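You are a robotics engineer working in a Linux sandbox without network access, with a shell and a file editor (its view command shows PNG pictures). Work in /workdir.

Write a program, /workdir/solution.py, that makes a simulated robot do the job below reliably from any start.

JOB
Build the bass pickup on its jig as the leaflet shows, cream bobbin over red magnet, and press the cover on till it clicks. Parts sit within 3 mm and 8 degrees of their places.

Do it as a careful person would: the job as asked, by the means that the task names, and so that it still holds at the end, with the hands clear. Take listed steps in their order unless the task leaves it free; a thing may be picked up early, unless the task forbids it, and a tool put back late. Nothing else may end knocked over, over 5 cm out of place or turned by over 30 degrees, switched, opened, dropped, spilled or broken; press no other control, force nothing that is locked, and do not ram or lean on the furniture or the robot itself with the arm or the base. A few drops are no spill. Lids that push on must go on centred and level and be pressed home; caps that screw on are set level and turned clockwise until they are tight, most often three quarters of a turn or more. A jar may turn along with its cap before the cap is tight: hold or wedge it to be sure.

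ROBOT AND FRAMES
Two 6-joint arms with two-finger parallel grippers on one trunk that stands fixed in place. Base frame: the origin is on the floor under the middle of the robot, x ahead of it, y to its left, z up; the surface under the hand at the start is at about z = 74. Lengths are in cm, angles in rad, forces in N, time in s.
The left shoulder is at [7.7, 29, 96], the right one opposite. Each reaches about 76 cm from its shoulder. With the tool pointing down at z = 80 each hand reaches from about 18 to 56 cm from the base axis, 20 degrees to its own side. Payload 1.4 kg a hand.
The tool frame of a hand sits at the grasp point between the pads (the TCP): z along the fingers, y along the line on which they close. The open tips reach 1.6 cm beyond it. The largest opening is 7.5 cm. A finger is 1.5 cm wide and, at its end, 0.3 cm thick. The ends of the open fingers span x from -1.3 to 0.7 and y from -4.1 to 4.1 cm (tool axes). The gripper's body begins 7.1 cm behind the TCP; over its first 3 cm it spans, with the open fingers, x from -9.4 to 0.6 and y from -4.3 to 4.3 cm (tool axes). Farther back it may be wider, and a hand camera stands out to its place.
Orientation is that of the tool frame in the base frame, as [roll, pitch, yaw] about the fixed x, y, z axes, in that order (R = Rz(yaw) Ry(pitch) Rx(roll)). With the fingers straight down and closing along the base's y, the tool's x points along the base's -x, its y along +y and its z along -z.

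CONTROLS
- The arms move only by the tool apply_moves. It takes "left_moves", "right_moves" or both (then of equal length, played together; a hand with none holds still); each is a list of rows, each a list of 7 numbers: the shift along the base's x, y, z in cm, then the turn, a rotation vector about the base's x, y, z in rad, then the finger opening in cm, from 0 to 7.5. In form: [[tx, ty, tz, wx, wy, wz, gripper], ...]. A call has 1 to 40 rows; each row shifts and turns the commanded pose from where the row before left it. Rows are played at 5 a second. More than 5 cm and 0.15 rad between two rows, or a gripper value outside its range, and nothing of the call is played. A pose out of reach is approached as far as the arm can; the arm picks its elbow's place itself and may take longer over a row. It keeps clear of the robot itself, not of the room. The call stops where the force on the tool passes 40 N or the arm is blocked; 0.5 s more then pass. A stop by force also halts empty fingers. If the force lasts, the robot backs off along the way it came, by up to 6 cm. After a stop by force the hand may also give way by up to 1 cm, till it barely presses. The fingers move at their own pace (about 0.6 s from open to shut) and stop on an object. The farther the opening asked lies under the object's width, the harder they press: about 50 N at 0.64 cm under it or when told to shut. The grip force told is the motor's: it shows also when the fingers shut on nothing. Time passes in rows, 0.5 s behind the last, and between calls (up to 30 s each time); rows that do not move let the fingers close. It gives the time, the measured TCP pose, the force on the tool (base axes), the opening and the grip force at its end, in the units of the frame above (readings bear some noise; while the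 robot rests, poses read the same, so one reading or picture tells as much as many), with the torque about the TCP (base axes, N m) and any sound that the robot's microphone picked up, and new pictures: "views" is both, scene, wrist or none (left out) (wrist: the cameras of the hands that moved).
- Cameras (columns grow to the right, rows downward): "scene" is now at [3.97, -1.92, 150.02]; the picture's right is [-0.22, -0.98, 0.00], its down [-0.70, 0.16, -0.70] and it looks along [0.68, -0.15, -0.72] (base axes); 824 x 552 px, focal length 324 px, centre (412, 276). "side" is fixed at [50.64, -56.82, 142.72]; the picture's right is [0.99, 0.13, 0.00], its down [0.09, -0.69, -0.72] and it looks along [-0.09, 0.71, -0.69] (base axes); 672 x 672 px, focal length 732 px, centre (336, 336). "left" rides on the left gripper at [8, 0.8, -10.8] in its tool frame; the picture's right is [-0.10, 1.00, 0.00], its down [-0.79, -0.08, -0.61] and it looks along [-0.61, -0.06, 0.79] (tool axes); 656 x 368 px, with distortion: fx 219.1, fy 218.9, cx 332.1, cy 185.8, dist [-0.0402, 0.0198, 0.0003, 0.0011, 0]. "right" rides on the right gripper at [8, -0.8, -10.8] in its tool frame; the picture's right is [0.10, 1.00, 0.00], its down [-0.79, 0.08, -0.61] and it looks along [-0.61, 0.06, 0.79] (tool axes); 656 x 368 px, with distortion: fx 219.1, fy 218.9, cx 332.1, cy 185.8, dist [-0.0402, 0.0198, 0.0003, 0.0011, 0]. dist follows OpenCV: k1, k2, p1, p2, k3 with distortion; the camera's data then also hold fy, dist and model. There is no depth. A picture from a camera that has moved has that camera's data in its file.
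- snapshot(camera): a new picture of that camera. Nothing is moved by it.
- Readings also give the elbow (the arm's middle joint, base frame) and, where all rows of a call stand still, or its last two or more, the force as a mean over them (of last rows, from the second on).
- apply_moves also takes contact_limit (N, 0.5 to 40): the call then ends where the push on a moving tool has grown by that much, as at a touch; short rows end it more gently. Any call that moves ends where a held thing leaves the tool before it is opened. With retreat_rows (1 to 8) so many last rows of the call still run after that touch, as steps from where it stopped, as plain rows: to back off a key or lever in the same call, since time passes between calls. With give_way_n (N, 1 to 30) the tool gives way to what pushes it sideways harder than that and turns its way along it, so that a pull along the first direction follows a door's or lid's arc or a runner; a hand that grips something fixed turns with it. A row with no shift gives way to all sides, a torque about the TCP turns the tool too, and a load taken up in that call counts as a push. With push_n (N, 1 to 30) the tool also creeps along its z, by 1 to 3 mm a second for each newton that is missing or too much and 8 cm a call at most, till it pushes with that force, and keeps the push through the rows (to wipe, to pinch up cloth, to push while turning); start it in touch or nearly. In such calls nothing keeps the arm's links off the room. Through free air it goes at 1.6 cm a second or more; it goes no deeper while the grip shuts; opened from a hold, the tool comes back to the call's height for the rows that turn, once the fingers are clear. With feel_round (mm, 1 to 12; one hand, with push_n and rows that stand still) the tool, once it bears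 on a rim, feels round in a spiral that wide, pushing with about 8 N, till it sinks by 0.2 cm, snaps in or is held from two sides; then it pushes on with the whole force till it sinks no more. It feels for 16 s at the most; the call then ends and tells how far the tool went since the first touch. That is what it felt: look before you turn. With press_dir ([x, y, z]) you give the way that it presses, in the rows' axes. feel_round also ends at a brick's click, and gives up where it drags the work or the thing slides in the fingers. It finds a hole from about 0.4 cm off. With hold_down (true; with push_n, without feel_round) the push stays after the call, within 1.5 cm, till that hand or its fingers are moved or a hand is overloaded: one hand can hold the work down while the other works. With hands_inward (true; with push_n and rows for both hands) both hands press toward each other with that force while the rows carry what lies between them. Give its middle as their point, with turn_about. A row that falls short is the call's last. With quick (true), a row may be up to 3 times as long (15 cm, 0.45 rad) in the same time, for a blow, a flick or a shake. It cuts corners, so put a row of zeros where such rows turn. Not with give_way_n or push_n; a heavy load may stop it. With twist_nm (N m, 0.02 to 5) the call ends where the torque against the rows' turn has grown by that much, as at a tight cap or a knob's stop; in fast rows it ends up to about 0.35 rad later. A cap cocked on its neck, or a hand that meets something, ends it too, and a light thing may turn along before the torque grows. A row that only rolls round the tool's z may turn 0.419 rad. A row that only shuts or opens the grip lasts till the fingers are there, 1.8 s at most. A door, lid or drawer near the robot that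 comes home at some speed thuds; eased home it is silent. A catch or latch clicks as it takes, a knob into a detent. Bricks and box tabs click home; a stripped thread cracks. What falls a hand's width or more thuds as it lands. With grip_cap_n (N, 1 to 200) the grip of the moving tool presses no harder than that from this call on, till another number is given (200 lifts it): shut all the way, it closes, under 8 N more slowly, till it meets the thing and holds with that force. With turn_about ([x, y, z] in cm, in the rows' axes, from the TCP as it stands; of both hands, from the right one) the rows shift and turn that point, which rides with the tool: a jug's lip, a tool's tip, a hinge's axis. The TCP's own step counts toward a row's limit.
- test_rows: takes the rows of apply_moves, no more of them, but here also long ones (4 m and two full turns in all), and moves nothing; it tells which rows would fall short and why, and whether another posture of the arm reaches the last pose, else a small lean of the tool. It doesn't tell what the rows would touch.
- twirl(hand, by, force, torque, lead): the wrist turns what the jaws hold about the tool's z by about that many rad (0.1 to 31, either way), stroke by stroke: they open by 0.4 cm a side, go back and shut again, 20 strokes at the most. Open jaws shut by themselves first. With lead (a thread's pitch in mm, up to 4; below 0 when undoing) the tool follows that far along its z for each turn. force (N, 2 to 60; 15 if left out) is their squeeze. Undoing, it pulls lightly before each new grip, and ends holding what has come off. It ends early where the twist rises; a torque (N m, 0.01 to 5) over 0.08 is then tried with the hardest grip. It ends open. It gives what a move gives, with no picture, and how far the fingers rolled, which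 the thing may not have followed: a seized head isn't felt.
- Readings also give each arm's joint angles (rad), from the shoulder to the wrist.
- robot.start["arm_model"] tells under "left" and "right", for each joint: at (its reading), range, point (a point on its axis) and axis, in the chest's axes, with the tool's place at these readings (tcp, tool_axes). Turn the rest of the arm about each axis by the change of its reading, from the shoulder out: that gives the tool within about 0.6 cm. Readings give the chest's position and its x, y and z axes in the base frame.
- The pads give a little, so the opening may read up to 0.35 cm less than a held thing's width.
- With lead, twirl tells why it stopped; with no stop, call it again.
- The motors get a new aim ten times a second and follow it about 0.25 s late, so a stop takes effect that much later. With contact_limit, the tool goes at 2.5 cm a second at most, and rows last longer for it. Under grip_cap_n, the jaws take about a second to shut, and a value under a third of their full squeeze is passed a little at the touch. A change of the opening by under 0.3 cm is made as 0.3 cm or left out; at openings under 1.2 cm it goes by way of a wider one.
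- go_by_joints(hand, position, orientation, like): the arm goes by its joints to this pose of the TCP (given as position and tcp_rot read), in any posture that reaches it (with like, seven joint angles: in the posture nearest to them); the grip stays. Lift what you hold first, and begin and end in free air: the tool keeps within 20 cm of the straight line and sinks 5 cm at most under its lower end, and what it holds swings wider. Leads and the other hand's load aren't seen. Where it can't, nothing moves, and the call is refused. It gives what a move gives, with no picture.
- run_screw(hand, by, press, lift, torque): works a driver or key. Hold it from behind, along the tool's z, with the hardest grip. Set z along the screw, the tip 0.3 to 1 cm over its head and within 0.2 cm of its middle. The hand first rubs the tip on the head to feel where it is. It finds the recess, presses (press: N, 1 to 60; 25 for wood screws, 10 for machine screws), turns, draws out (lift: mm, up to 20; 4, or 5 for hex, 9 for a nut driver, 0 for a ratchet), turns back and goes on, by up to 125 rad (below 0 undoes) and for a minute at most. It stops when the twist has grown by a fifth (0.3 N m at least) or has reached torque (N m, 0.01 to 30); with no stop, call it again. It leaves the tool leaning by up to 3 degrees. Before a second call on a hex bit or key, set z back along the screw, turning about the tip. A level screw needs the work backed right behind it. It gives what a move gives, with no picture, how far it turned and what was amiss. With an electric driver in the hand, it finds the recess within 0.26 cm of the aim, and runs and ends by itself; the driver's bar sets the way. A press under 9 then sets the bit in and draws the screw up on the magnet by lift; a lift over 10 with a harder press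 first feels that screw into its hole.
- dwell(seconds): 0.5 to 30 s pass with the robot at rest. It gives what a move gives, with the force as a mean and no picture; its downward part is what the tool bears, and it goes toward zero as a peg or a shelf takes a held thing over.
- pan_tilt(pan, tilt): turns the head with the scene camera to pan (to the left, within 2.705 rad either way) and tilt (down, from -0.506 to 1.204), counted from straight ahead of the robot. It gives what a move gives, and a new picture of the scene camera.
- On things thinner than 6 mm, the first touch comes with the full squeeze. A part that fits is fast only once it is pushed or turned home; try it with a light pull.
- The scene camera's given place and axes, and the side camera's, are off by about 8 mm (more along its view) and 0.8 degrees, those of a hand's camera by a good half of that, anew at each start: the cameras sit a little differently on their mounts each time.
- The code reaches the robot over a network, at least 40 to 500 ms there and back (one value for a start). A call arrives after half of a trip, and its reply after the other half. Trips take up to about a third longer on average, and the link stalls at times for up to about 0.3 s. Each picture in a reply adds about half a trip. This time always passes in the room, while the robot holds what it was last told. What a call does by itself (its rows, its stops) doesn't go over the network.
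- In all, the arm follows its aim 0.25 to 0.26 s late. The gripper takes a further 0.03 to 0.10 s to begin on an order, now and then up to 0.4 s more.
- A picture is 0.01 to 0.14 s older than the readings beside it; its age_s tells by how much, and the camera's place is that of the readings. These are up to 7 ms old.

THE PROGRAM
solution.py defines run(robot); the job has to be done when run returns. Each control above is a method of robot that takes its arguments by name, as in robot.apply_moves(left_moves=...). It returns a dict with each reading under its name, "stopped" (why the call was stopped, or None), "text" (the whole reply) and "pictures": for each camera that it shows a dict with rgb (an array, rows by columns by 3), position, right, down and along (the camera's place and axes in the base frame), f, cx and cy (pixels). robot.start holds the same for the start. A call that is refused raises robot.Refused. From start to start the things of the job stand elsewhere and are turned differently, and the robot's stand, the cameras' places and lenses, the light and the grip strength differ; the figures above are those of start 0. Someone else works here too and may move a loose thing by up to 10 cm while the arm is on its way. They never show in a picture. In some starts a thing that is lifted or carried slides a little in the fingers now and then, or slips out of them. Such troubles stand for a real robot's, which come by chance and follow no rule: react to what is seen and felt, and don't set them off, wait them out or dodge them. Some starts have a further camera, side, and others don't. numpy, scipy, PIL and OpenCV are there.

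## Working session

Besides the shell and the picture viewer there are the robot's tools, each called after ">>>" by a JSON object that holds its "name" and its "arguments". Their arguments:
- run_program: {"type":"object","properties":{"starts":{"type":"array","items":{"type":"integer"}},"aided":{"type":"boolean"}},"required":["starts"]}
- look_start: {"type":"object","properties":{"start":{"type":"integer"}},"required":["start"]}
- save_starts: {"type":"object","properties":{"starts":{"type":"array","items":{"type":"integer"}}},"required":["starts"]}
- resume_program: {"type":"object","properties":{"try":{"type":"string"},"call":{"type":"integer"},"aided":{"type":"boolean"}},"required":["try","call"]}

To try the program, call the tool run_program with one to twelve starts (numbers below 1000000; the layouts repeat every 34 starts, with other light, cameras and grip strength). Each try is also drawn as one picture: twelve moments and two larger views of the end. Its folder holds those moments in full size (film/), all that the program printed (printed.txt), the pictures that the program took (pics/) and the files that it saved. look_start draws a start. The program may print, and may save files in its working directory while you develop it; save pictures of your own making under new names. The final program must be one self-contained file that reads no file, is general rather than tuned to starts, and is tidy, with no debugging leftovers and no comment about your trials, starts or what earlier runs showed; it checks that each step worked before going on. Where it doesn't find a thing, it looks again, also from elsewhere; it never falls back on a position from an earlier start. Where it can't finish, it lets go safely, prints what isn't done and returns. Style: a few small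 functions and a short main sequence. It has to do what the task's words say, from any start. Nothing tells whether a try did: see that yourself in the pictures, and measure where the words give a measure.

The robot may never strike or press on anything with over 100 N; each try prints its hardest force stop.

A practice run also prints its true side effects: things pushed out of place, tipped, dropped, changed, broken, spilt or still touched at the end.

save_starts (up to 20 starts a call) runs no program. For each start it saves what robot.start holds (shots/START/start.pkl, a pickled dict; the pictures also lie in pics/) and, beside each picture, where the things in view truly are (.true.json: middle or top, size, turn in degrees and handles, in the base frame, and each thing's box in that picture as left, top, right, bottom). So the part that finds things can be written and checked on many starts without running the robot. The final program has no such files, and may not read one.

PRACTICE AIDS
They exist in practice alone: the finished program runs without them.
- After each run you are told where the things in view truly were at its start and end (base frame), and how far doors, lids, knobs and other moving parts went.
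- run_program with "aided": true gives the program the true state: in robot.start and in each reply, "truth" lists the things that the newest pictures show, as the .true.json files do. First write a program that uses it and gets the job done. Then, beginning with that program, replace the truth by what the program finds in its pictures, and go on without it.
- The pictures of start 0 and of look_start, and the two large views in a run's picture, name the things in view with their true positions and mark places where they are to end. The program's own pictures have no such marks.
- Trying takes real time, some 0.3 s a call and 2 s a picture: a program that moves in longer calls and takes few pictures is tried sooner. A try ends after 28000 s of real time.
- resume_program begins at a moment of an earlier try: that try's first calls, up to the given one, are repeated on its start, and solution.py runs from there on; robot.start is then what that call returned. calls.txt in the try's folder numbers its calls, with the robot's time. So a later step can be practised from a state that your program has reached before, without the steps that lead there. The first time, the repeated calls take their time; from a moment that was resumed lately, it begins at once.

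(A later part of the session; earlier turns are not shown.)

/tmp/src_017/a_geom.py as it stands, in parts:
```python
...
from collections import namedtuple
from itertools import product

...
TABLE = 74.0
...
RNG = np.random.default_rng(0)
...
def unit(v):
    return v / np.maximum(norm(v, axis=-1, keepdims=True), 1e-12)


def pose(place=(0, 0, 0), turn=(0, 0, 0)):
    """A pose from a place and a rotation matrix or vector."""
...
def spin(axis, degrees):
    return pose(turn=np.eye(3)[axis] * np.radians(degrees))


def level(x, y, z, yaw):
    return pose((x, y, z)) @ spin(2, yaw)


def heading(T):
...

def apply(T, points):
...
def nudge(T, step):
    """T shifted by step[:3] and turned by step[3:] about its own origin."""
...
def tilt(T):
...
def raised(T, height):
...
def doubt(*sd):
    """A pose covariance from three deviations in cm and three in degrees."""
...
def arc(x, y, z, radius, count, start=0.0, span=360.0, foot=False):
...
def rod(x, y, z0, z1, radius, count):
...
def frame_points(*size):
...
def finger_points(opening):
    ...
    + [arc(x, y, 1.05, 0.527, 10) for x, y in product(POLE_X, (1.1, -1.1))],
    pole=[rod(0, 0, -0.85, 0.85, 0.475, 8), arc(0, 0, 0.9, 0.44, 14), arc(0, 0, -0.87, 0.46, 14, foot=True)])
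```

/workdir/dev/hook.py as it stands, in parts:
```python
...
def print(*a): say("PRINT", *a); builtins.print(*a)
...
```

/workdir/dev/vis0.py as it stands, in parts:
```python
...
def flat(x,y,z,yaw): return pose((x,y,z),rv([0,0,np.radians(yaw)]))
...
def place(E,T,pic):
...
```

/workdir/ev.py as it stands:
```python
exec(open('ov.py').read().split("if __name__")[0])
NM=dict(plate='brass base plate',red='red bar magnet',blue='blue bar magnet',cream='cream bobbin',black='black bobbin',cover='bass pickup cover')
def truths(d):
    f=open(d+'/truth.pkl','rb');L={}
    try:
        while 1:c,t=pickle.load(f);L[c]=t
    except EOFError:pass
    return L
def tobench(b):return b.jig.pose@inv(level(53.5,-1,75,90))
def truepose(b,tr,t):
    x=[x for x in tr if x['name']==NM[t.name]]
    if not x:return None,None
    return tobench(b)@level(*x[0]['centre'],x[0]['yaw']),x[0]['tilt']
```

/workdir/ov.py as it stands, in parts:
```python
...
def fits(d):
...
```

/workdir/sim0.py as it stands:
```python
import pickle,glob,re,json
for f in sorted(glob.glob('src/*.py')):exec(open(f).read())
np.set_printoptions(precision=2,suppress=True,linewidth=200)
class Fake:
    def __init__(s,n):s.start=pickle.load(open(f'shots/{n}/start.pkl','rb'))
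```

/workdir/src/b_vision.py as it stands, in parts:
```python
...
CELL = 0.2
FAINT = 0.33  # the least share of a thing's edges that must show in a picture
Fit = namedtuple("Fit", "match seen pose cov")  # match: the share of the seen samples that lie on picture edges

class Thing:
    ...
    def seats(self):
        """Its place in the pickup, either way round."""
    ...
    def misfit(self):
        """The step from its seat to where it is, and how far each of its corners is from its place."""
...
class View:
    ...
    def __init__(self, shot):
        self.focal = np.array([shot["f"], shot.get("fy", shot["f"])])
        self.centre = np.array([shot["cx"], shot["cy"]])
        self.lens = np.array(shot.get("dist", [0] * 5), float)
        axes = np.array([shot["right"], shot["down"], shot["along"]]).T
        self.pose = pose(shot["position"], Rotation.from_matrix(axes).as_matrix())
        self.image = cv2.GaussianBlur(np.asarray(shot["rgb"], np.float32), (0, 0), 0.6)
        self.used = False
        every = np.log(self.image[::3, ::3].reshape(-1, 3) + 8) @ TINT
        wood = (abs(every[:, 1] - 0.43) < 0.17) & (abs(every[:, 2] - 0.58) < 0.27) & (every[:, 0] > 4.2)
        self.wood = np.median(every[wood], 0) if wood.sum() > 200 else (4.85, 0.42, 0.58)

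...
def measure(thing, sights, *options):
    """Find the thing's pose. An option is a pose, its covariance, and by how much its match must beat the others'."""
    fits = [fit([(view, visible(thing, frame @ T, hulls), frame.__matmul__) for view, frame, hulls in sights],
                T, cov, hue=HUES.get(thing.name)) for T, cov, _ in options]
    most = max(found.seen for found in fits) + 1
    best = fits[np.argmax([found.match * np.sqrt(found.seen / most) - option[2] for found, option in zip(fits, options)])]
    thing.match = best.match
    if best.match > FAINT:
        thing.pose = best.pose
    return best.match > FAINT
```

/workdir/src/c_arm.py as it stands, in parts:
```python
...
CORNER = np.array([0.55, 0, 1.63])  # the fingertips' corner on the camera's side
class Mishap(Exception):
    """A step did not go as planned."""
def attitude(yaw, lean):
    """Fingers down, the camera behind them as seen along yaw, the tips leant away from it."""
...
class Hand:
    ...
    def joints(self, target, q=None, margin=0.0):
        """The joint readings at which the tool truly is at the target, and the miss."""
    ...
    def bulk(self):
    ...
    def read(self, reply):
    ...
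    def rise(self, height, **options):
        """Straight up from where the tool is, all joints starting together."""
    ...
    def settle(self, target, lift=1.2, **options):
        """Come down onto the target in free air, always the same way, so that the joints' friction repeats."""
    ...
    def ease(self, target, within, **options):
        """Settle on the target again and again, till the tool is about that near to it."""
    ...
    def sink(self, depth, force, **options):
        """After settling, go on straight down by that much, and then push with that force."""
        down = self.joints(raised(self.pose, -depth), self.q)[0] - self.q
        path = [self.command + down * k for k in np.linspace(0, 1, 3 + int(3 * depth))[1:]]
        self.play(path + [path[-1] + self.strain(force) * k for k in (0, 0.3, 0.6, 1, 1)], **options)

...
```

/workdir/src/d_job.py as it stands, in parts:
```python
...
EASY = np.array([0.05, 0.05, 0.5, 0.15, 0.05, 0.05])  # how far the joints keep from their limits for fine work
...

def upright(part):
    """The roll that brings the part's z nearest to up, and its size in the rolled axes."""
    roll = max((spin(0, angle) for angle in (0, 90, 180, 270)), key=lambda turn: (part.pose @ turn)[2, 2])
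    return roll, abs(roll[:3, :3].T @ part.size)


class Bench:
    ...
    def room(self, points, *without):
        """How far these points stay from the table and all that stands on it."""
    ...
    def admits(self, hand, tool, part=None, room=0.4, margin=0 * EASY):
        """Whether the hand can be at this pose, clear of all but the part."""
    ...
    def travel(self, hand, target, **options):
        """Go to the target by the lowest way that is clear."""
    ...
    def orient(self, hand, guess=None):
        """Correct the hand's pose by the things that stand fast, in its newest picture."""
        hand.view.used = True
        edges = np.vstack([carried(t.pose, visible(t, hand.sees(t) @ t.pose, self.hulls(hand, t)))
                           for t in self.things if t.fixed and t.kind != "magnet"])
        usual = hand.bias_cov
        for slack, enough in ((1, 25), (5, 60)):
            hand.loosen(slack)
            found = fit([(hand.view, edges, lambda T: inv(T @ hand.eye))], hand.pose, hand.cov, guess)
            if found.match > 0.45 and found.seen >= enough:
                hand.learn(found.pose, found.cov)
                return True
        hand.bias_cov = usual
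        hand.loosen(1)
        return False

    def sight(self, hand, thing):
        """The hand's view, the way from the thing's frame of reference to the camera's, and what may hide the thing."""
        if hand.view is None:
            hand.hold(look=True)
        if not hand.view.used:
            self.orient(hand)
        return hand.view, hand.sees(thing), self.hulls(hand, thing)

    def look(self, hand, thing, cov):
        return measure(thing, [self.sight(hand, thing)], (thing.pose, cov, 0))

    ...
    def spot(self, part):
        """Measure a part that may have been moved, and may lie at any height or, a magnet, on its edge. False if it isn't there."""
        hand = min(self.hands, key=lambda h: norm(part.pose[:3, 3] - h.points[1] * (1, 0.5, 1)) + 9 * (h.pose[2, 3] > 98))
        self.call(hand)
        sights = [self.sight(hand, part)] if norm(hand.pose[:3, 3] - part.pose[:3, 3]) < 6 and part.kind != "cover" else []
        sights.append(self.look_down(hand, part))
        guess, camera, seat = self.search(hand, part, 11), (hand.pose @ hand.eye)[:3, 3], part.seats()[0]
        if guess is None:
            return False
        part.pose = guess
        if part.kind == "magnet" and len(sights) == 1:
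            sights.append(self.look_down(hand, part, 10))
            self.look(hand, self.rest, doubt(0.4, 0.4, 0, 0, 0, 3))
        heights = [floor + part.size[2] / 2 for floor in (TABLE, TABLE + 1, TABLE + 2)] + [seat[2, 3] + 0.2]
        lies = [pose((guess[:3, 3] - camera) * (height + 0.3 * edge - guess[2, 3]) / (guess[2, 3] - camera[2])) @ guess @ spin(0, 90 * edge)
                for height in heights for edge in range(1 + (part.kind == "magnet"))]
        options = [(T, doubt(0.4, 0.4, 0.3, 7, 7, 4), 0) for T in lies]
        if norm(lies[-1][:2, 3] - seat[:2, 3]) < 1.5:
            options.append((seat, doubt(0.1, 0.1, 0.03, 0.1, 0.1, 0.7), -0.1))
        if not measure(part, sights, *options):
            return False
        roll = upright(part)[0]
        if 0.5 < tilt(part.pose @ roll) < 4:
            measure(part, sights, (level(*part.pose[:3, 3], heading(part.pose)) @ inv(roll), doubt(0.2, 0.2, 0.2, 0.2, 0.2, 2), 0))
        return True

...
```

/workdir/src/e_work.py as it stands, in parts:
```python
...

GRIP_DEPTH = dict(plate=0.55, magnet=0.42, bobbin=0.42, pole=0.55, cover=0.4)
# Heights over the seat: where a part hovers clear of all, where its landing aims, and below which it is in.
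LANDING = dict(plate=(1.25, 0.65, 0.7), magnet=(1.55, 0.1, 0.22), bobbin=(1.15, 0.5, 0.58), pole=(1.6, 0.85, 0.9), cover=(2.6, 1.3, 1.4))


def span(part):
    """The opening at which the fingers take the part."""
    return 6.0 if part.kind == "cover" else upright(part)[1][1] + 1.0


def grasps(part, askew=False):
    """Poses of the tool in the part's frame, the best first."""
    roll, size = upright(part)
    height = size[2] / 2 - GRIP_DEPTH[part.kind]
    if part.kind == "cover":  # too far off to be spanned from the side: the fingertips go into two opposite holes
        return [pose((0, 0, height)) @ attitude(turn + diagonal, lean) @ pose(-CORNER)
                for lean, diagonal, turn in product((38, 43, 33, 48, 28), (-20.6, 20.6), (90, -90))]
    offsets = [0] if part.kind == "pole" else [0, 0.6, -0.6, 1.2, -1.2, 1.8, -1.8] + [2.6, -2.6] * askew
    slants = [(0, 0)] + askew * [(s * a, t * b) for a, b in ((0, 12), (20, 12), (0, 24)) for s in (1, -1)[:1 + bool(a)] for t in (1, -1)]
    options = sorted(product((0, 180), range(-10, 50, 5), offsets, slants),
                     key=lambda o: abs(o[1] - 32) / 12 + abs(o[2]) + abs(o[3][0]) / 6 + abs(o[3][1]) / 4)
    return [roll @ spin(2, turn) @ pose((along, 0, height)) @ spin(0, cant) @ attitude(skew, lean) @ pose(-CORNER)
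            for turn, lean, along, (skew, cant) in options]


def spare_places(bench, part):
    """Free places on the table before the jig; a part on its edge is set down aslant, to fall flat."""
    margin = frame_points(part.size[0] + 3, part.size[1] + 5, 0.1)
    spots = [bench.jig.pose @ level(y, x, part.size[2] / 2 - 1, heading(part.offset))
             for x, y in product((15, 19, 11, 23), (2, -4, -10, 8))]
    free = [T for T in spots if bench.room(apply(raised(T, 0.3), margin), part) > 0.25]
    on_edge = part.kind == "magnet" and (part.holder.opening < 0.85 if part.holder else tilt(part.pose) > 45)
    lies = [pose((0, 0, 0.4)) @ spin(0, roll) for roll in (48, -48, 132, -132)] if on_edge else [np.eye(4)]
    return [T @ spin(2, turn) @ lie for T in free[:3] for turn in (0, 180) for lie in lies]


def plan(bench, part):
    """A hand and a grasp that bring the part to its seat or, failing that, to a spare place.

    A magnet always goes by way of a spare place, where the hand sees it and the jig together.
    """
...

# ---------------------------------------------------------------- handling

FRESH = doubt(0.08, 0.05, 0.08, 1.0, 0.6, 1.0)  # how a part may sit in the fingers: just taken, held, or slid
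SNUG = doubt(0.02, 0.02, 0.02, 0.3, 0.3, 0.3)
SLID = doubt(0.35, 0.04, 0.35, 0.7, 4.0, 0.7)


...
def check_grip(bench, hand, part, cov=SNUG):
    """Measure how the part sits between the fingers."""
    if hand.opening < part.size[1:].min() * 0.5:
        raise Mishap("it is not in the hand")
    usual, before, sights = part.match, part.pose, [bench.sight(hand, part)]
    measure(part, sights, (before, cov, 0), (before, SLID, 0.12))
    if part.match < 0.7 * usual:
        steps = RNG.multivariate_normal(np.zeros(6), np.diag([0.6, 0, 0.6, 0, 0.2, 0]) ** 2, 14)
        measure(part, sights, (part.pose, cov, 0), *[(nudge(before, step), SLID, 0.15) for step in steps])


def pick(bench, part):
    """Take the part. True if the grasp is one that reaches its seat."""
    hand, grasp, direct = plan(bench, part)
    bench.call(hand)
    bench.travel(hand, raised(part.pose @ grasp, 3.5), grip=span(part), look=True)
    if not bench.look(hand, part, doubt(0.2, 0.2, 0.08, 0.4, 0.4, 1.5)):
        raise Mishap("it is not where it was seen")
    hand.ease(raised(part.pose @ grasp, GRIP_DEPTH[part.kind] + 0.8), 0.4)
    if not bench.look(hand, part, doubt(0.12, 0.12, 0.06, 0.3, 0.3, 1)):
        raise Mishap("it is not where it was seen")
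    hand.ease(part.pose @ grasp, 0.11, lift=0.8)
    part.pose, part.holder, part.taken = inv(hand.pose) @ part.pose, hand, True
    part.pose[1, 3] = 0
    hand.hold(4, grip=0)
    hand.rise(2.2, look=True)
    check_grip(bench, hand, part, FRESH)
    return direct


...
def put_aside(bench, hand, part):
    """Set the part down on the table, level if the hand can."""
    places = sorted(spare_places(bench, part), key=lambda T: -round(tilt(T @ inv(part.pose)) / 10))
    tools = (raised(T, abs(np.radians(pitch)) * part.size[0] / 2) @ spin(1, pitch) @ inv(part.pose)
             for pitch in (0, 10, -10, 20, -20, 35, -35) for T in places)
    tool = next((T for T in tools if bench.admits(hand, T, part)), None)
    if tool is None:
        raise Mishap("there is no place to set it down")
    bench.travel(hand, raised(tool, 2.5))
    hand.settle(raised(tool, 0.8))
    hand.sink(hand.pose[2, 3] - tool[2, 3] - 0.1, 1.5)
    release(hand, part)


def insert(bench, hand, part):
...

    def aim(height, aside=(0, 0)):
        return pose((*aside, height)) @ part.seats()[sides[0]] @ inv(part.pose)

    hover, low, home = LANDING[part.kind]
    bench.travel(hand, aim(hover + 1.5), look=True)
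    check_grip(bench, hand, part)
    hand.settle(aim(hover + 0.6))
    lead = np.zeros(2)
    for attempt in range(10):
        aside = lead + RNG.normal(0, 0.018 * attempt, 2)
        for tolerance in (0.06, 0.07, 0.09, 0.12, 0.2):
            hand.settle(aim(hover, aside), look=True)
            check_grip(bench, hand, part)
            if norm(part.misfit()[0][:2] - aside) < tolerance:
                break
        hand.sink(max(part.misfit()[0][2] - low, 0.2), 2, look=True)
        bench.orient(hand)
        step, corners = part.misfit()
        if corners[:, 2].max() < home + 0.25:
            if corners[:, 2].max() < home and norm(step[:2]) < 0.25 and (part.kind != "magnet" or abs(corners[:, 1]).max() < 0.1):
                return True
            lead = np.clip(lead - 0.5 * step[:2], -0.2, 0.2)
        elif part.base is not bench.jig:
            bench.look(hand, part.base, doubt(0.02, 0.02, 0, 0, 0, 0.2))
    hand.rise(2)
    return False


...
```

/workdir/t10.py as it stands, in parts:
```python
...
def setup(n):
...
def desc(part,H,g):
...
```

View /workdir/runs/018_start5/film.png

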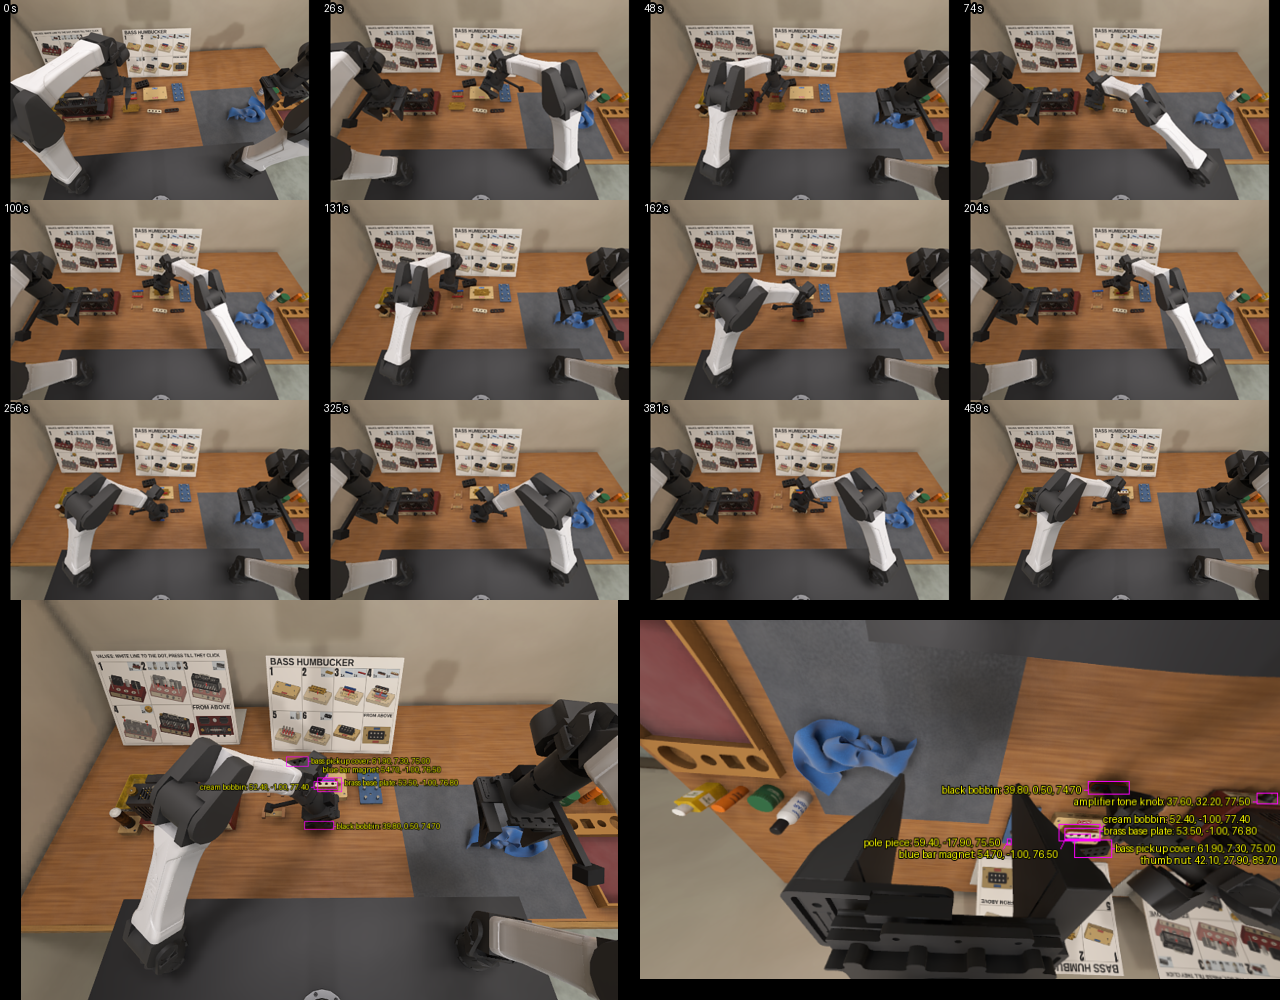

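```bash
cd /workdir && for d in runs/018_start*; do awk -v d=${d##*start} '/\] pick [a-z]* open/{cur=$4} /LAND/{if(cur!="pole"){sub(/.*from/,""); print d,cur,$0}}' $d/trace.txt; done | grep -v "red\|blue" | sed 's/  */ /g' | cut -c1-90; cat > t28.py <<'E'
exec(open('t10.py').read().split("if __name__")[0])
b=setup(0);H=b.hands[1]
for p in b.parts[:5]:
    S=p.seats()[0];o=[]
    for lean in (25,30,35,40,45,50):
        T=pose(S[:3,3])@attitude(90,lean)@pose(-CORNER);q,m=H.joints(T);o.append(f"{lean}:{np.degrees(q[2]):.0f}/{np.degrees(q[3]):.0f}/{b.room(apply(T,H.bulk()),p):.1f}")
    print(p.name,*o);p.pose=S
print(np.degrees(H.limits).round())
E
python3 t28.py
```

```text
1 plate [0.01 0.02 1.25] to [ 0.01 -0.04 0.46 -0.06 -0.12 0.39] F2.5
1 cream [ 0.04 -0.05 1.28] to [ 0.14 0. 0.84 -0.39 -0.23 -0.02] F5.8
1 cream [ 0.07 -0.02 1.28] to [-0.06 0.09 0.06 -0.01 0.09 -0.17] F2.7
1 black [0.19 0.07 1.36] to [ 0.27 0.02 0.72 -0.56 -0.42 0.04] F3.1
1 black [-0.12 0.03 0.74] to [-0.05 -0.04 0.46 -0.32 -0.02 -0.17] F0.7
1 cover [-0.02 -0.04 2.64] to [ 0.2 -0.16 1.78 -0.28 -0.53 -0.3 ] F5.0
1 cover [-0. 0.03 2.62] to [ 0.27 -0.14 1.79 -0.21 -0.55 -0.11] F4.6
1 cover [-0.01 -0.08 2.68] to [ 0.29 -0.21 1.79 -0.25 -0.52 0.02] F7.5
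1 cover [ 0.04 -0.06 2.63] to [ 0.13 -0.12 1.78 -0.25 -0.53 -0.02] F6.0
1 cover [-0.12 -0.01 2.57] to [-0.13 0.12 0.9 0.13 0.21 -0.3 ] F1.2
12 plate [-0.04 -0.05 0.97] to [-0.02 -0.06 0.51 0.1 0.13 0.03] F-0.1
12 cream [0.02 0.03 1.55] to [-0.05 -0.06 0.06 -0.06 0.37 0.02] F2.7
12 black [ 0.03 -0.06 1.09] to [ 0.18 0.04 0.72 0.32 0.14 -0.04] F2.4
12 black [-0.13 -0.13 1.18] to [-0.01 0.05 0.32 0.28 -0.55 0.19] F1.4
16 plate [0.01 0.05 1.27] to [ 0.1 0.08 0.91 0.21 -0.43 0.35] F3.5
16 plate [-0.07 -0.05 1.12] to [-0. -0.04 0.36 -0.51 -0.1 0.14] F3.0
16 cream [ 0.07 -0.06 1.15] to [ 0.13 -0.01 0.79 0.17 -0.03 0.1 ] F5.2
16 cream [-0.09 -0.03 1.12] to [-0.05 -0.05 0.03 -0.05 0.14 0.22] F3.9
16 black [-0.05 0. 0.89] to [ 0. -0.01 0.32 -0.17 0.36 0.14] F2.6
18 plate [-0.02 -0.03 1.18] to [-0.02 -0.04 0.28 0.36 0.09 0.12] F1.0
18 cream [0.07 0.05 1.35] to [ 0.1 0.07 0.83 0.41 -0.43 0.05] F4.2
18 cream [-0.02 0.04 1.32] to [-0.05 -0.06 0.05 0.02 0.4 0.05] F2.1
18 black [ 0.09 -0.05 1.41] to [ 0.15 -0.03 0.76 -0.45 -0.21 0.3 ] F5.8
18 black [-0.02 0.08 0.75] to [-0.01 0.02 0.41 0.05 -0.04 -0.09] F1.3
2 plate [-0.05 0.01 1.13] to [-0.02 -0.04 0.27 -0.12 0.41 0.25] F0.8
2 cream [-0.05 -0.04 1.04] to [-0.01 -0.17 0.08 0.02 0.17 -0.04] F0.9
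2 black [ 0.06 -0. 1.35] to [ 0.07 -0.02 0.38 0.45 0.1 -0.01] F3.0
2 cover [ 0.04 -0.03 2.79] to [ 0.23 -0.14 1.8 -0.11 -0.67 -0.04] F5.5
2 cover [-0.02 -0.02 2.25] to [-0.12 0.13 0.69 0.12 0.68 -0.08] F0.8
21 plate [0.07 0.04 1.35] to [ 0.11 0.05 0.92 0.21 -0.29 0.06] F3.5
21 plate [-0.06 -0.05 1.4 ] to [ 0. -0.04 0.32 0.6 -0.09 0.27] F2.4
21 cream [0.06 0.05 1.32] to [ 0.2 0.05 0.82 0.14 -0.37 0.17] F5.2
21 cream [-0.03 -0.04 1.04] to [ 0.1 0.02 0.82 0.03 -0.4 -0.24] F3.8
21 cream [0.06 0.01 1.31] to [ 0.11 0.03 0.83 0.19 0.3 -0.17] F5.8
21 cream [ 0.11 -0.14 1.13] to [ 0.15 -0.15 0.83 0.46 -0.07 -0.09] F6.8
21 cream [-0.01 -0.18 0.78] to [-0.02 -0.13 0.17 0.18 0.13 0. ] F-0.3
21 black [0.01 0.01 1.03] to [ 0.12 0.04 0.73 0.27 -0.1 0.03] F3.3
21 black [-0.11 -0.03 1. ] to [0.02 0.06 0.38 0. 0.04 0.12] F1.3
4 plate [-0.01 0.07 0.73] to [-0.03 0.07 0.18 -0.44 -0.11 -0.17] F1.0
5 plate [ 0.06 -0. 1.54] to [ 0.01 -0.04 0.33 0.08 -0.02 0.3 ] F1.3
5 cream [-0.02 -0.04 1.06] to [-0.04 -0.06 0.03 0.26 -0.01 -0.07] F2.9
6 plate [ 0.04 -0.01 1.42] to [ 0.05 -0.01 0.45 0.24 0.13 0.18] F1.3
9 plate [-0.09 -0.06 0.98] to [ 0.02 -0.04 0.36 0.3 0.14 0.25] F0.5
9 cream [ 0.02 -0. 1.04] to [-0. -0.16 0.09 0.15 0.18 0.05] F2.7
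9 black [-0. -0.01 1.27] to [ 0.1 0.01 0.71 0.25 -0.2 0.06] F3.6
9 black [-0.06 0.05 1.19] to [0. 0.11 0.33 0.57 0.04 0.31] F2.7
plate 25:34/60/6.0 30:45/52/4.8 35:52/46/3.6 40:58/40/2.4 45:63/34/1.1 50:68/29/0.1
red 25:44/55/6.4 30:52/49/5.2 35:58/43/4.0 40:64/37/2.8 45:68/32/1.6 50:73/26/0.4
blue 25:18/69/6.4 30:34/58/5.2 35:44/50/4.0 40:51/44/2.8 45:57/38/1.6 50:62/32/0.4
cream 25:43/57/7.3 30:51/50/6.1 35:58/44/4.9 40:63/39/3.7 45:68/33/2.5 50:72/28/1.2
black 25:18/69/7.3 30:33/60/6.1 35:43/52/4.9 40:51/45/3.7 45:57/40/2.5 50:62/34/1.2
[[-142.  -82.   18.  -84.    8. -115.]
 [ 167.  112.  159.   84.  172.  115.]]
```

```bash
cd /workdir && cat > t29.py <<'E'
exec(open('ev.py').read())
d='runs/'+sys.argv[1].replace(':','_start');L=fits(d);T=truths(d);last=None
for s in L:
    if s['call'] not in T:continue
    x=s['after'];W=level(53.5,-1,75,90)@inv(x['things'][0][2]);o=[]
    for n,kind,p,h,fx in x['things'][6:8]:
        tr=[t for t in T[s['call']] if t['name']==NM.get(n)]
        if fx and tr:o.append(f"{n} est {(W@p)[0,3]:.2f} {(W@p)[1,3]:.2f} true {tr[0]['centre'][:2]}")
    if len(o)==2 and o!=last:print(s['call'],*o);last=o
E
python3 t29.py 018:12 | head -30
```

```text
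166 cream est 52.42 -0.98 true [52.3, -1.0] black est 54.67 -0.97 true [54.6, -1.0]
177 cream est 52.42 -0.98 true [52.3, -1.0] black est 54.67 -0.97 true [54.5, -1.0]
181 cream est 52.42 -0.98 true [52.3, -1.0] black est 54.67 -0.97 true [54.6, -1.0]
195 cream est 52.42 -0.98 true [52.3, -1.0] black est 54.69 -0.98 true [54.6, -1.0]
196 cream est 52.42 -0.98 true [52.3, -1.0] black est 54.69 -0.98 true [54.5, -1.0]
198 cream est 52.42 -0.98 true [52.3, -1.0] black est 54.69 -0.98 true [54.5, -1.1]
202 cream est 52.42 -0.98 true [52.3, -1.0] black est 54.69 -0.98 true [54.6, -1.1]
215 cream est 52.42 -0.98 true [52.3, -1.0] black est 54.69 -0.98 true [54.5, -1.0]
231 cream est 52.42 -0.98 true [52.3, -1.0] black est 54.69 -0.98 true [54.6, -1.0]
231 cream est 52.42 -0.98 true [52.3, -1.0] black est 54.71 -0.99 true [54.6, -1.0]
242 cream est 52.42 -0.98 true [52.3, -1.0] black est 54.71 -0.99 true [54.5, -1.0]
277 cream est 52.42 -0.98 true [52.4, -1.0] black est 54.71 -0.99 true [54.5, -1.0]
277 cream est 52.49 -1.00 true [52.4, -1.0] black est 54.71 -0.99 true [54.5, -1.0]
287 cream est 52.50 -0.99 true [52.4, -1.0] black est 54.71 -0.99 true [54.5, -1.0]
289 cream est 52.50 -0.98 true [52.4, -1.0] black est 54.71 -0.99 true [54.5, -1.0]
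300 cream est 52.50 -0.98 true [52.3, -1.0] black est 54.71 -0.99 true [54.5, -1.0]
303 cream est 52.50 -0.98 true [52.4, -1.0] black est 54.71 -0.99 true [54.5, -1.0]
303 cream est 52.51 -0.99 true [52.4, -1.0] black est 54.71 -0.99 true [54.5, -1.0]
304 cream est 52.51 -0.99 true [52.3, -1.0] black est 54.71 -0.99 true [54.5, -1.0]
306 cream est 52.51 -0.99 true [52.4, -1.0] black est 54.71 -0.99 true [54.5, -1.0]
307 cream est 52.54 -0.98 true [52.4, -1.0] black est 54.71 -0.99 true [54.5, -1.0]
311 cream est 52.54 -0.98 true [52.4, -1.0] black est 54.71 -0.99 true [54.6, -1.0]
311 cream est 52.51 -0.97 true [52.4, -1.0] black est 54.71 -0.99 true [54.6, -1.0]
```

```bash
cd /workdir && cp -r src /tmp/src_018 && python3 - <<'E'
import re
def sub(f,a,b):
    s=open(f).read();assert s.count(a)==1,(f,a,s.count(a));open(f,'w').write(s.replace(a,b))
A,B,C,D,E=['src/'+n for n in('a_geom.py','b_vision.py','c_arm.py','d_job.py','e_work.py')]
sub(A,"pole=[rod(0, 0, -0.85, 0.85, 0.475, 8), arc(0, 0, 0.9, 0.44, 14), arc(0, 0, -0.87, 0.46, 14, foot=True)])",
      "pole=[rod(0, 0, -0.85, 0.85, 0.475, 6), arc(0, 0, 0.9, 0.44, 18), arc(0, 0, -0.87, 0.46, 14, foot=True)])")
sub(B,"        self.used = False\n","        self.oriented = None  # whether it has shown where the hand is; None till that is tried\n")
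sub(B,"""    thing.match = best.match
    if best.match > FAINT:
        thing.pose = best.pose
    return best.match > FAINT""","""    thing.match, shows = best.match, best.match > (0.22 if thing.kind == "pole" else 0.33)  # a pole mirrors what is around it
    if shows:
        thing.pose = best.pose
    return shows""")
sub(B,"FAINT = 0.33  # the least share of a thing's edges that must show in a picture\n","")
sub(C,"np.linspace(0, 1, 3 + int(3 * depth))[1:]]","np.linspace(0, 1, 3 + int(3 * abs(depth)))[1:]]")
sub(D,"        hand.view.used = True\n","")
sub(D,"""        if not hand.view.used:
            self.orient(hand)""","""        if hand.view.oriented is None:
            self.orient(hand)""")
sub(D,"""            if found.match > 0.45 and found.seen >= enough:
                hand.learn""","""            hand.view.oriented = found.match > 0.45 and found.seen >= enough
            if hand.view.oriented:
                hand.learn""")
sub(D,"""        return measure(thing, [self.sight(hand, thing)], (thing.pose, cov, 0))""",
"""        sights = [self.sight(hand, thing)]
        return measure(thing, sights, (thing.pose, cov if hand.view.oriented else cov + doubt(0.4, 0.4, 0.3, 1, 1, 1), 0))""")
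sub(D,"""def upright(part):
    \"\"\"The roll that brings the part's z nearest to up, and its size in the rolled axes.\"\"\"
    roll = max((spin(0, angle) for angle in (0, 90, 180, 270)), key=lambda turn: (part.pose @ turn)[2, 2])
""","""def upright(part, T):
    \"\"\"The roll that brings the z of a part at pose T nearest to up, and its size in the rolled axes.\"\"\"
    roll = max((spin(0, angle) for angle in (0, 90, 180, 270)), key=lambda turn: (T @ turn)[2, 2])
""")
sub(D,"roll = upright(part)[0]","roll = upright(part, part.pose)[0]")
s=open(E).read()
i,j=s.index("GRIP_DEPTH ="),s.index("# ---------------------------------------------------------------- handling")
s=s[:i]+'''GRIP_DEPTH = dict(plate=0.55, magnet=0.42, bobbin=0.42, pole=0.55, cover=0.4)
# Heights over the seat: where a part hovers clear of all, where its landing aims, and below which it is in.
LANDING = dict(plate=(1.25, 0.65, 0.7), magnet=(1.55, 0.1, 0.22), bobbin=(1.15, 0.5, 0.58), pole=(1.6, 0.8, 0.7), cover=(2.6, 1.3, 1.4))
# A part that lands beside its place slides away from the shoulder under the push, so it lands this much short.
SHORT = dict(plate=0.04, magnet=0.0, bobbin=0.06, pole=0.16, cover=0.12)


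def span(part, T):
    """The opening at which the fingers take a part at pose T."""
    return 6.0 if part.kind == "cover" else upright(part, T)[1][1] + 1.0


def grasps(part, T, askew):
    """Poses of the tool in the frame of a part at pose T, the best first."""
    roll, size = upright(part, T)
    height = size[2] / 2 - GRIP_DEPTH[part.kind]
    if part.kind == "cover":  # too far off to be spanned from the side: the fingertips go into two opposite holes
        return [pose((0, 0, height)) @ attitude(turn + diagonal, lean) @ pose(-CORNER)
                for lean, diagonal, turn in product((38, 43, 33, 48, 28), (-20.6, 20.6), (90, -90))]
    offsets = [0] if part.kind == "pole" else [0, 0.6, -0.6, 1.2, -1.2, 1.8, -1.8] + [2.6, -2.6] * askew
    slants = [(0, 0)] + askew * [(s * a, t * b) for a, b in ((0, 12), (20, 12), (0, 24)) for s in (1, -1)[:1 + bool(a)] for t in (1, -1)]
    options = sorted(product((0, 180), range(-10, 50, 5), offsets, slants),
                     key=lambda o: abs(o[1] - 32) / 12 + abs(o[2]) + abs(o[3][0]) / 6 + abs(o[3][1]) / 4)
    return [roll @ spin(2, turn) @ pose((along, 0, height)) @ spin(0, cant) @ attitude(skew, lean) @ pose(-CORNER)
            for turn, lean, along, (skew, cant) in options]


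def choose(bench, part, T, goals, hands, comfort, askew=False):
    """A hand and a grasp that carry the part from pose T to one of the goals, or None."""
    fingers = finger_points(span(part, T))
    for grasp, hand in product(grasps(part, T, askew), hands):
        if (bench.room(np.maximum(apply(T @ grasp, fingers), (-99, -99, TABLE + 0.2)), part, part.base) > 0.1
                and any(bench.admits(hand, goal @ grasp, part, 1.0, max(comfort, 1) * EASY) for goal in goals)
                and bench.admits(hand, T @ grasp, part, 0.8, min(comfort, 0.8) * EASY)):
            return hand, grasp
    return None


def choose_for_seat(bench, part, T, comforts):
    hands = bench.hands[::-1][:1 if part.kind == "magnet" else 2]
    return next(filter(None, (choose(bench, part, T, part.seats(), hands, comfort) for comfort in comforts)), None)


def spare_places(bench, part):
    """Free places on the table from where the part can be seated; one on its edge is set down aslant, to fall flat."""
    margin = frame_points(part.size[0] + 2, part.size[1] + 4, 0.1)
    steps = sorted(product(range(11, 26, 2), range(-10, 10, 2)), key=lambda step: np.hypot(step[0] - 15, step[1] - 1))
    spots = (bench.jig.pose @ level(y, x, part.size[2] / 2 - 1, heading(part.offset)) for x, y in steps)
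    free = (T for T in spots if bench.room(apply(raised(T, 0.3), margin), part) > 0.25)
    good = list(islice((T for T in free if choose_for_seat(bench, part, T, [1.3])), 2))
    on_edge = part.kind == "magnet" and (part.holder.opening < 0.85 if part.holder else tilt(part.pose) > 45)
    lies = [pose((0, 0, 0.4)) @ spin(0, roll) for roll in (48, -48, 132, -132)] if on_edge else [np.eye(4)]
    return [T @ spin(2, turn) @ lie for T in good for turn in (0, 180) for lie in lies]


def plan(bench, part):
    """A hand, a grasp, and whether they bring the part to its seat or only to a spare place.

    A magnet always goes by way of a spare place, where the hand sees it and the jig together.
    """
    ready = tilt(part.pose) < 45 and (part.taken or part.kind != "magnet")
    for comforts in (1.3, 1), (0,):
        way = ready and choose_for_seat(bench, part, part.pose, comforts)
        if way:
            return *way, True
        way = choose(bench, part, part.pose, spare_places(bench, part), bench.hands[::-1], comforts[-1], part.kind == "magnet")
        if way:
            return *way, False
    raise Mishap("no grasp reaches it")


'''+s[j:]
open(E,'w').write(s)
sub(A,"from itertools import product","from itertools import islice, product")
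sub(E,'''FRESH = doubt(0.08, 0.05, 0.08, 1.0, 0.6, 1.0)  # how a part may sit in the fingers: just taken, held, or slid
SNUG = doubt(0.02, 0.02, 0.02, 0.3, 0.3, 0.3)
SLID = doubt(0.35, 0.04, 0.35, 0.7, 4.0, 0.7)
''','''FRESH = doubt(0.08, 0.05, 0.08, 1.0, 0.6, 1.0)  # how a part may sit in the fingers: just taken, or held
SNUG = doubt(0.02, 0.02, 0.02, 0.3, 0.3, 0.3)
''')
sub(E,'''    usual, before, sights = part.match, part.pose, [bench.sight(hand, part)]
    measure(part, sights, (before, cov, 0), (before, SLID, 0.12))
    if part.match < 0.7 * usual:
        steps = RNG.multivariate_normal(np.zeros(6), np.diag([0.6, 0, 0.6, 0, 0.2, 0]) ** 2, 14)
        measure(part, sights, (part.pose, cov, 0), *[(nudge(before, step), SLID, 0.15) for step in steps])
''','''    usual, before, sights = part.match, part.pose, [bench.sight(hand, part)]
    plain, down = part.kind != "pole", np.r_[hand.pose[2, :3], 0, 0, 0]
    slid = doubt(0.03 + 0.3 * plain, 0.04, 0.03 + 0.3 * plain, 0.7, 4, 0.7) + 0.2 ** 2 * np.outer(down, down)
    measure(part, sights, (before, cov, 0), (before, slid, 0.12))
    if plain and part.match < 0.7 * usual:
        steps = RNG.multivariate_normal(np.zeros(6), np.diag([0.6, 0, 0.6, 0, 0.2, 0]) ** 2, 14)
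        measure(part, sights, (part.pose, cov, 0), *[(nudge(before, step), slid, 0.15) for step in steps])
''')
sub(E,"grip=span(part), look","grip=span(part, part.pose), look")
sub(E,'''    bench.travel(hand, raised(tool, 2.5))
    hand.settle(raised(tool, 0.8))
''','''    bench.travel(hand, raised(tool, 3), look=True)
    bench.orient(hand)
    hand.settle(raised(tool, 1.5))
    hand.ease(raised(tool, 0.8), 0.3)
''')
s=open(E).read()
i,j=s.index("    lead = np.zeros(2)\n"),s.index("    hand.rise(2)\n    return False")
s=s[:i]+'''    outward = unit(hand.pose[:2, 3] - hand.points[1, :2])
    lead = -SHORT[part.kind] * outward
    for attempt in range(10):
        aside = lead + RNG.normal(0, min(0.025 * attempt, 0.1), 2)
        for tolerance in (0.06, 0.07, 0.09, 0.12, 0.2):
            hand.settle(aim(hover, aside), look=True)
            check_grip(bench, hand, part)
            if norm(part.misfit()[0][:2] - aside) < tolerance:
                break
        hand.sink(max(part.misfit()[0][2] - low, 0.2), 2, look=True)
        bench.orient(hand)
        step, corners = part.misfit()
        if corners[:, 2].max() < home and norm(step[:2]) < 0.5 and (part.kind != "magnet" or abs(corners[:, 1]).max() < 0.1):
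            return True
        if part.kind == "magnet":
            lead = np.clip(lead - 0.5 * step[:2], -0.2, 0.2)
'''+s[j:]
open(E,'w').write(s)
E
cat > t30.py <<'E'
exec(open('t10.py').read().split("if __name__")[0])
rng=np.random.default_rng(int(sys.argv[1])+100*int(sys.argv[3]))
for n in range(int(sys.argv[1]),34,int(sys.argv[2])):
    b=setup(n);s='';t0=time.time()
    for H in b.hands:H.bias[:6]=rng.normal(0,1,6)*[.02,.006,.008,.03,.03,.03];H.bias[3]+=.08;H.bias[6:]=rng.normal(0,1,3)*[.5,.5,.1]
    for p in b.parts:
        if p.kind=='pole' and p not in (b.poles[0],b.poles[7]):p.pose=p.seats()[0];continue
        s+=f" {p.name[:3]}"
        for k in range(3):
            try:H,g,direct=plan(b,p)
            except Mishap:s+=' NONE';break
            s+=' '+desc(p,H,g).split('/')[0]
            if direct:break
            P=spare_places(b,p);P=[T for T in P if b.admits(H,T@g,p)]
            if not P:s+=' NOPLACE';break
            p.pose=level(*P[0][:2,3],74+p.size[2]/2,heading(P[0]));p.taken=True;s+=f">({p.pose[0,3]:.0f},{p.pose[1,3]:.0f})"
        else:s+=' LOOP'
        p.pose=p.seats()[0];p.fixed=True
    print(n,s,round(time.time()-t0),flush=True)
E
nproc; for k in 0 1 2 3; do OMP_NUM_THREADS=1 timeout 560 python3 t30.py $k 4 0 > /tmp/p$k.txt & done; wait; cat /tmp/p[0-3].txt | sort -n
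```

```text
2
0  pla r40 red l15>(36,1) r35 blu l30>(34,-1) r45 cre l35 bla l45 pol r35 pol r30 cov l38 44
1  pla r40 red l15>(28,-1) r35 blu l30>(28,1) r45 cre r35 bla r45 pol r30 pol r30 cov l38 31
2  pla r40 red l30>(32,-1) r35 blu l30>(32,-1) r45 cre r35 bla r45 pol r30 pol r30 cov l43 7
3  pla r40 red l10>(36,3) r35 blu l30>(34,-1) r45 cre r35 bla r45 pol r30 pol r30 cov l38 20
4  pla r40 red l15>(36,-1) r35 blu l30>(36,-1) r40 cre l35 bla r45 pol r30 pol r30 cov l38 12
5  pla r35 red l25>(36,3) r30 blu l30>(36,3) r40 cre r30 bla r40 pol r30 pol r30 cov l38 4
6  pla r35 red l10>(34,1) r30 blu l40>(34,1) r40 cre r35 bla r45 pol r30 pol r30 cov l38 15
7  pla r40 red l10>(32,-1) r35 blu l10>(32,-1) r45 cre r35 bla r45 pol r30 pol r30 cov l43 14
8  pla r40 red l20>(34,-1) r40 blu l30>(34,-1) r45 cre l35 bla l45 pol r35 pol r30 cov l38 29
9  pla r40 red l25>(32,-1) r35 blu l30>(32,-1) r45 cre r35 bla r45 pol r30 pol r30 cov l38 8
10  pla r40 red l30>(34,-1) r40 blu l32>(34,-1) r45 cre l40 bla r45 pol r35 pol r30 cov l38 37
11  pla r40 red r35>(36,1) r35 blu l25>(34,-1) r45 cre r35 bla l45 pol r35 pol r30 cov l38 47
12  pla r40 red l10>(36,-1) r40 blu NONE cre l40 bla r45 pol r35 pol r30 cov l38 247
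13  pla r35 red l25>(32,-3) r35 blu l30>(32,-3) r45 cre r35 bla r45 pol r30 pol r30 cov l43 7
14  pla r35 red l15>(36,-1) r30 blu l30>(36,-1) r40 cre r35 bla r45 pol r30 pol r30 cov l43 9
15  pla r40 red l30>(40,5) r35 blu l30>(40,5) r45 cre r35 bla r45 pol r30 pol r30 cov l43 6
16  pla r35 red l20>(36,1) r30 blu l13>(36,1) r40 cre r35 bla r45 pol r30 pol r30 cov l38 10
17  pla r40 red l0>(32,-1) r35 blu l30>(32,-1) r45 cre r35 bla r45 pol r30 pol r30 cov l38 9
18  pla r40 red l30>(34,-3) r35 blu l30>(34,-3) r45 cre r35 bla r45 pol r30 pol r30 cov l38 8
19  pla r40 red l30>(36,-1) r35 blu l30>(36,-1) r45 cre r35 bla r45 pol r30 pol r30 cov l38 8
20  pla r40 red l25>(36,-3) r40 blu l30>(36,-3) r45 cre l40 bla l45 pol r35 pol r30 cov l38 11
21  pla r40 red l10>(40,-5) r35 blu l30>(40,-5) r45 cre r35 bla r45 pol r35 pol r30 cov l43 10
22  pla r35 red l30>(42,-3) r30 blu l30>(42,-3) r40 cre r30 bla r40 pol r30 pol r30 cov l43 4
23  pla r40 red l10>(36,-1) r35 blu l30>(36,-1) r45 cre r35 bla r45 pol r30 pol r30 cov l38 5
24  pla r40 red l15>(36,-1) r40 blu l30>(36,-1) r45 cre l35 bla l45 pol r35 pol r30 cov l38 12
25  pla r35 red l15>(38,-9) r30 blu l30>(38,-9) r40 cre r30 bla r40 pol r30 pol r30 cov l38 7
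26  pla r35 red l10>(38,-1) r30 blu l15>(38,-1) r40 cre l35 bla l45 pol r30 pol r30 cov l38 21
27  pla r35 red l25>(32,-1) r30 blu l30>(32,-1) r40 cre r30 bla r40 pol r30 pol r30 cov l38 3
28  pla r40 red l10>(32,-1) r35 blu l13>(32,-1) r45 cre r35 bla r45 pol r30 pol r30 cov l38 37
29  pla r35 red l15>(32,-1) r30 blu l30>(32,-1) r40 cre r30 bla r40 pol r30 pol r30 cov l38 7
30  pla r40 red l30>(42,3) r35 blu l30>(42,3) r45 cre l35 bla r45 pol r30 pol r30 cov l38 8
31  pla r35 red l30>(36,3) r30 blu l30>(36,3) r40 cre r30 bla r40 pol r30 pol r30 cov l43 3
33  pla r40 red l20>(36,-1) r35 blu l30>(36,-1) r45 cre l35 bla r45 pol r30 pol r30 cov l38 11
```

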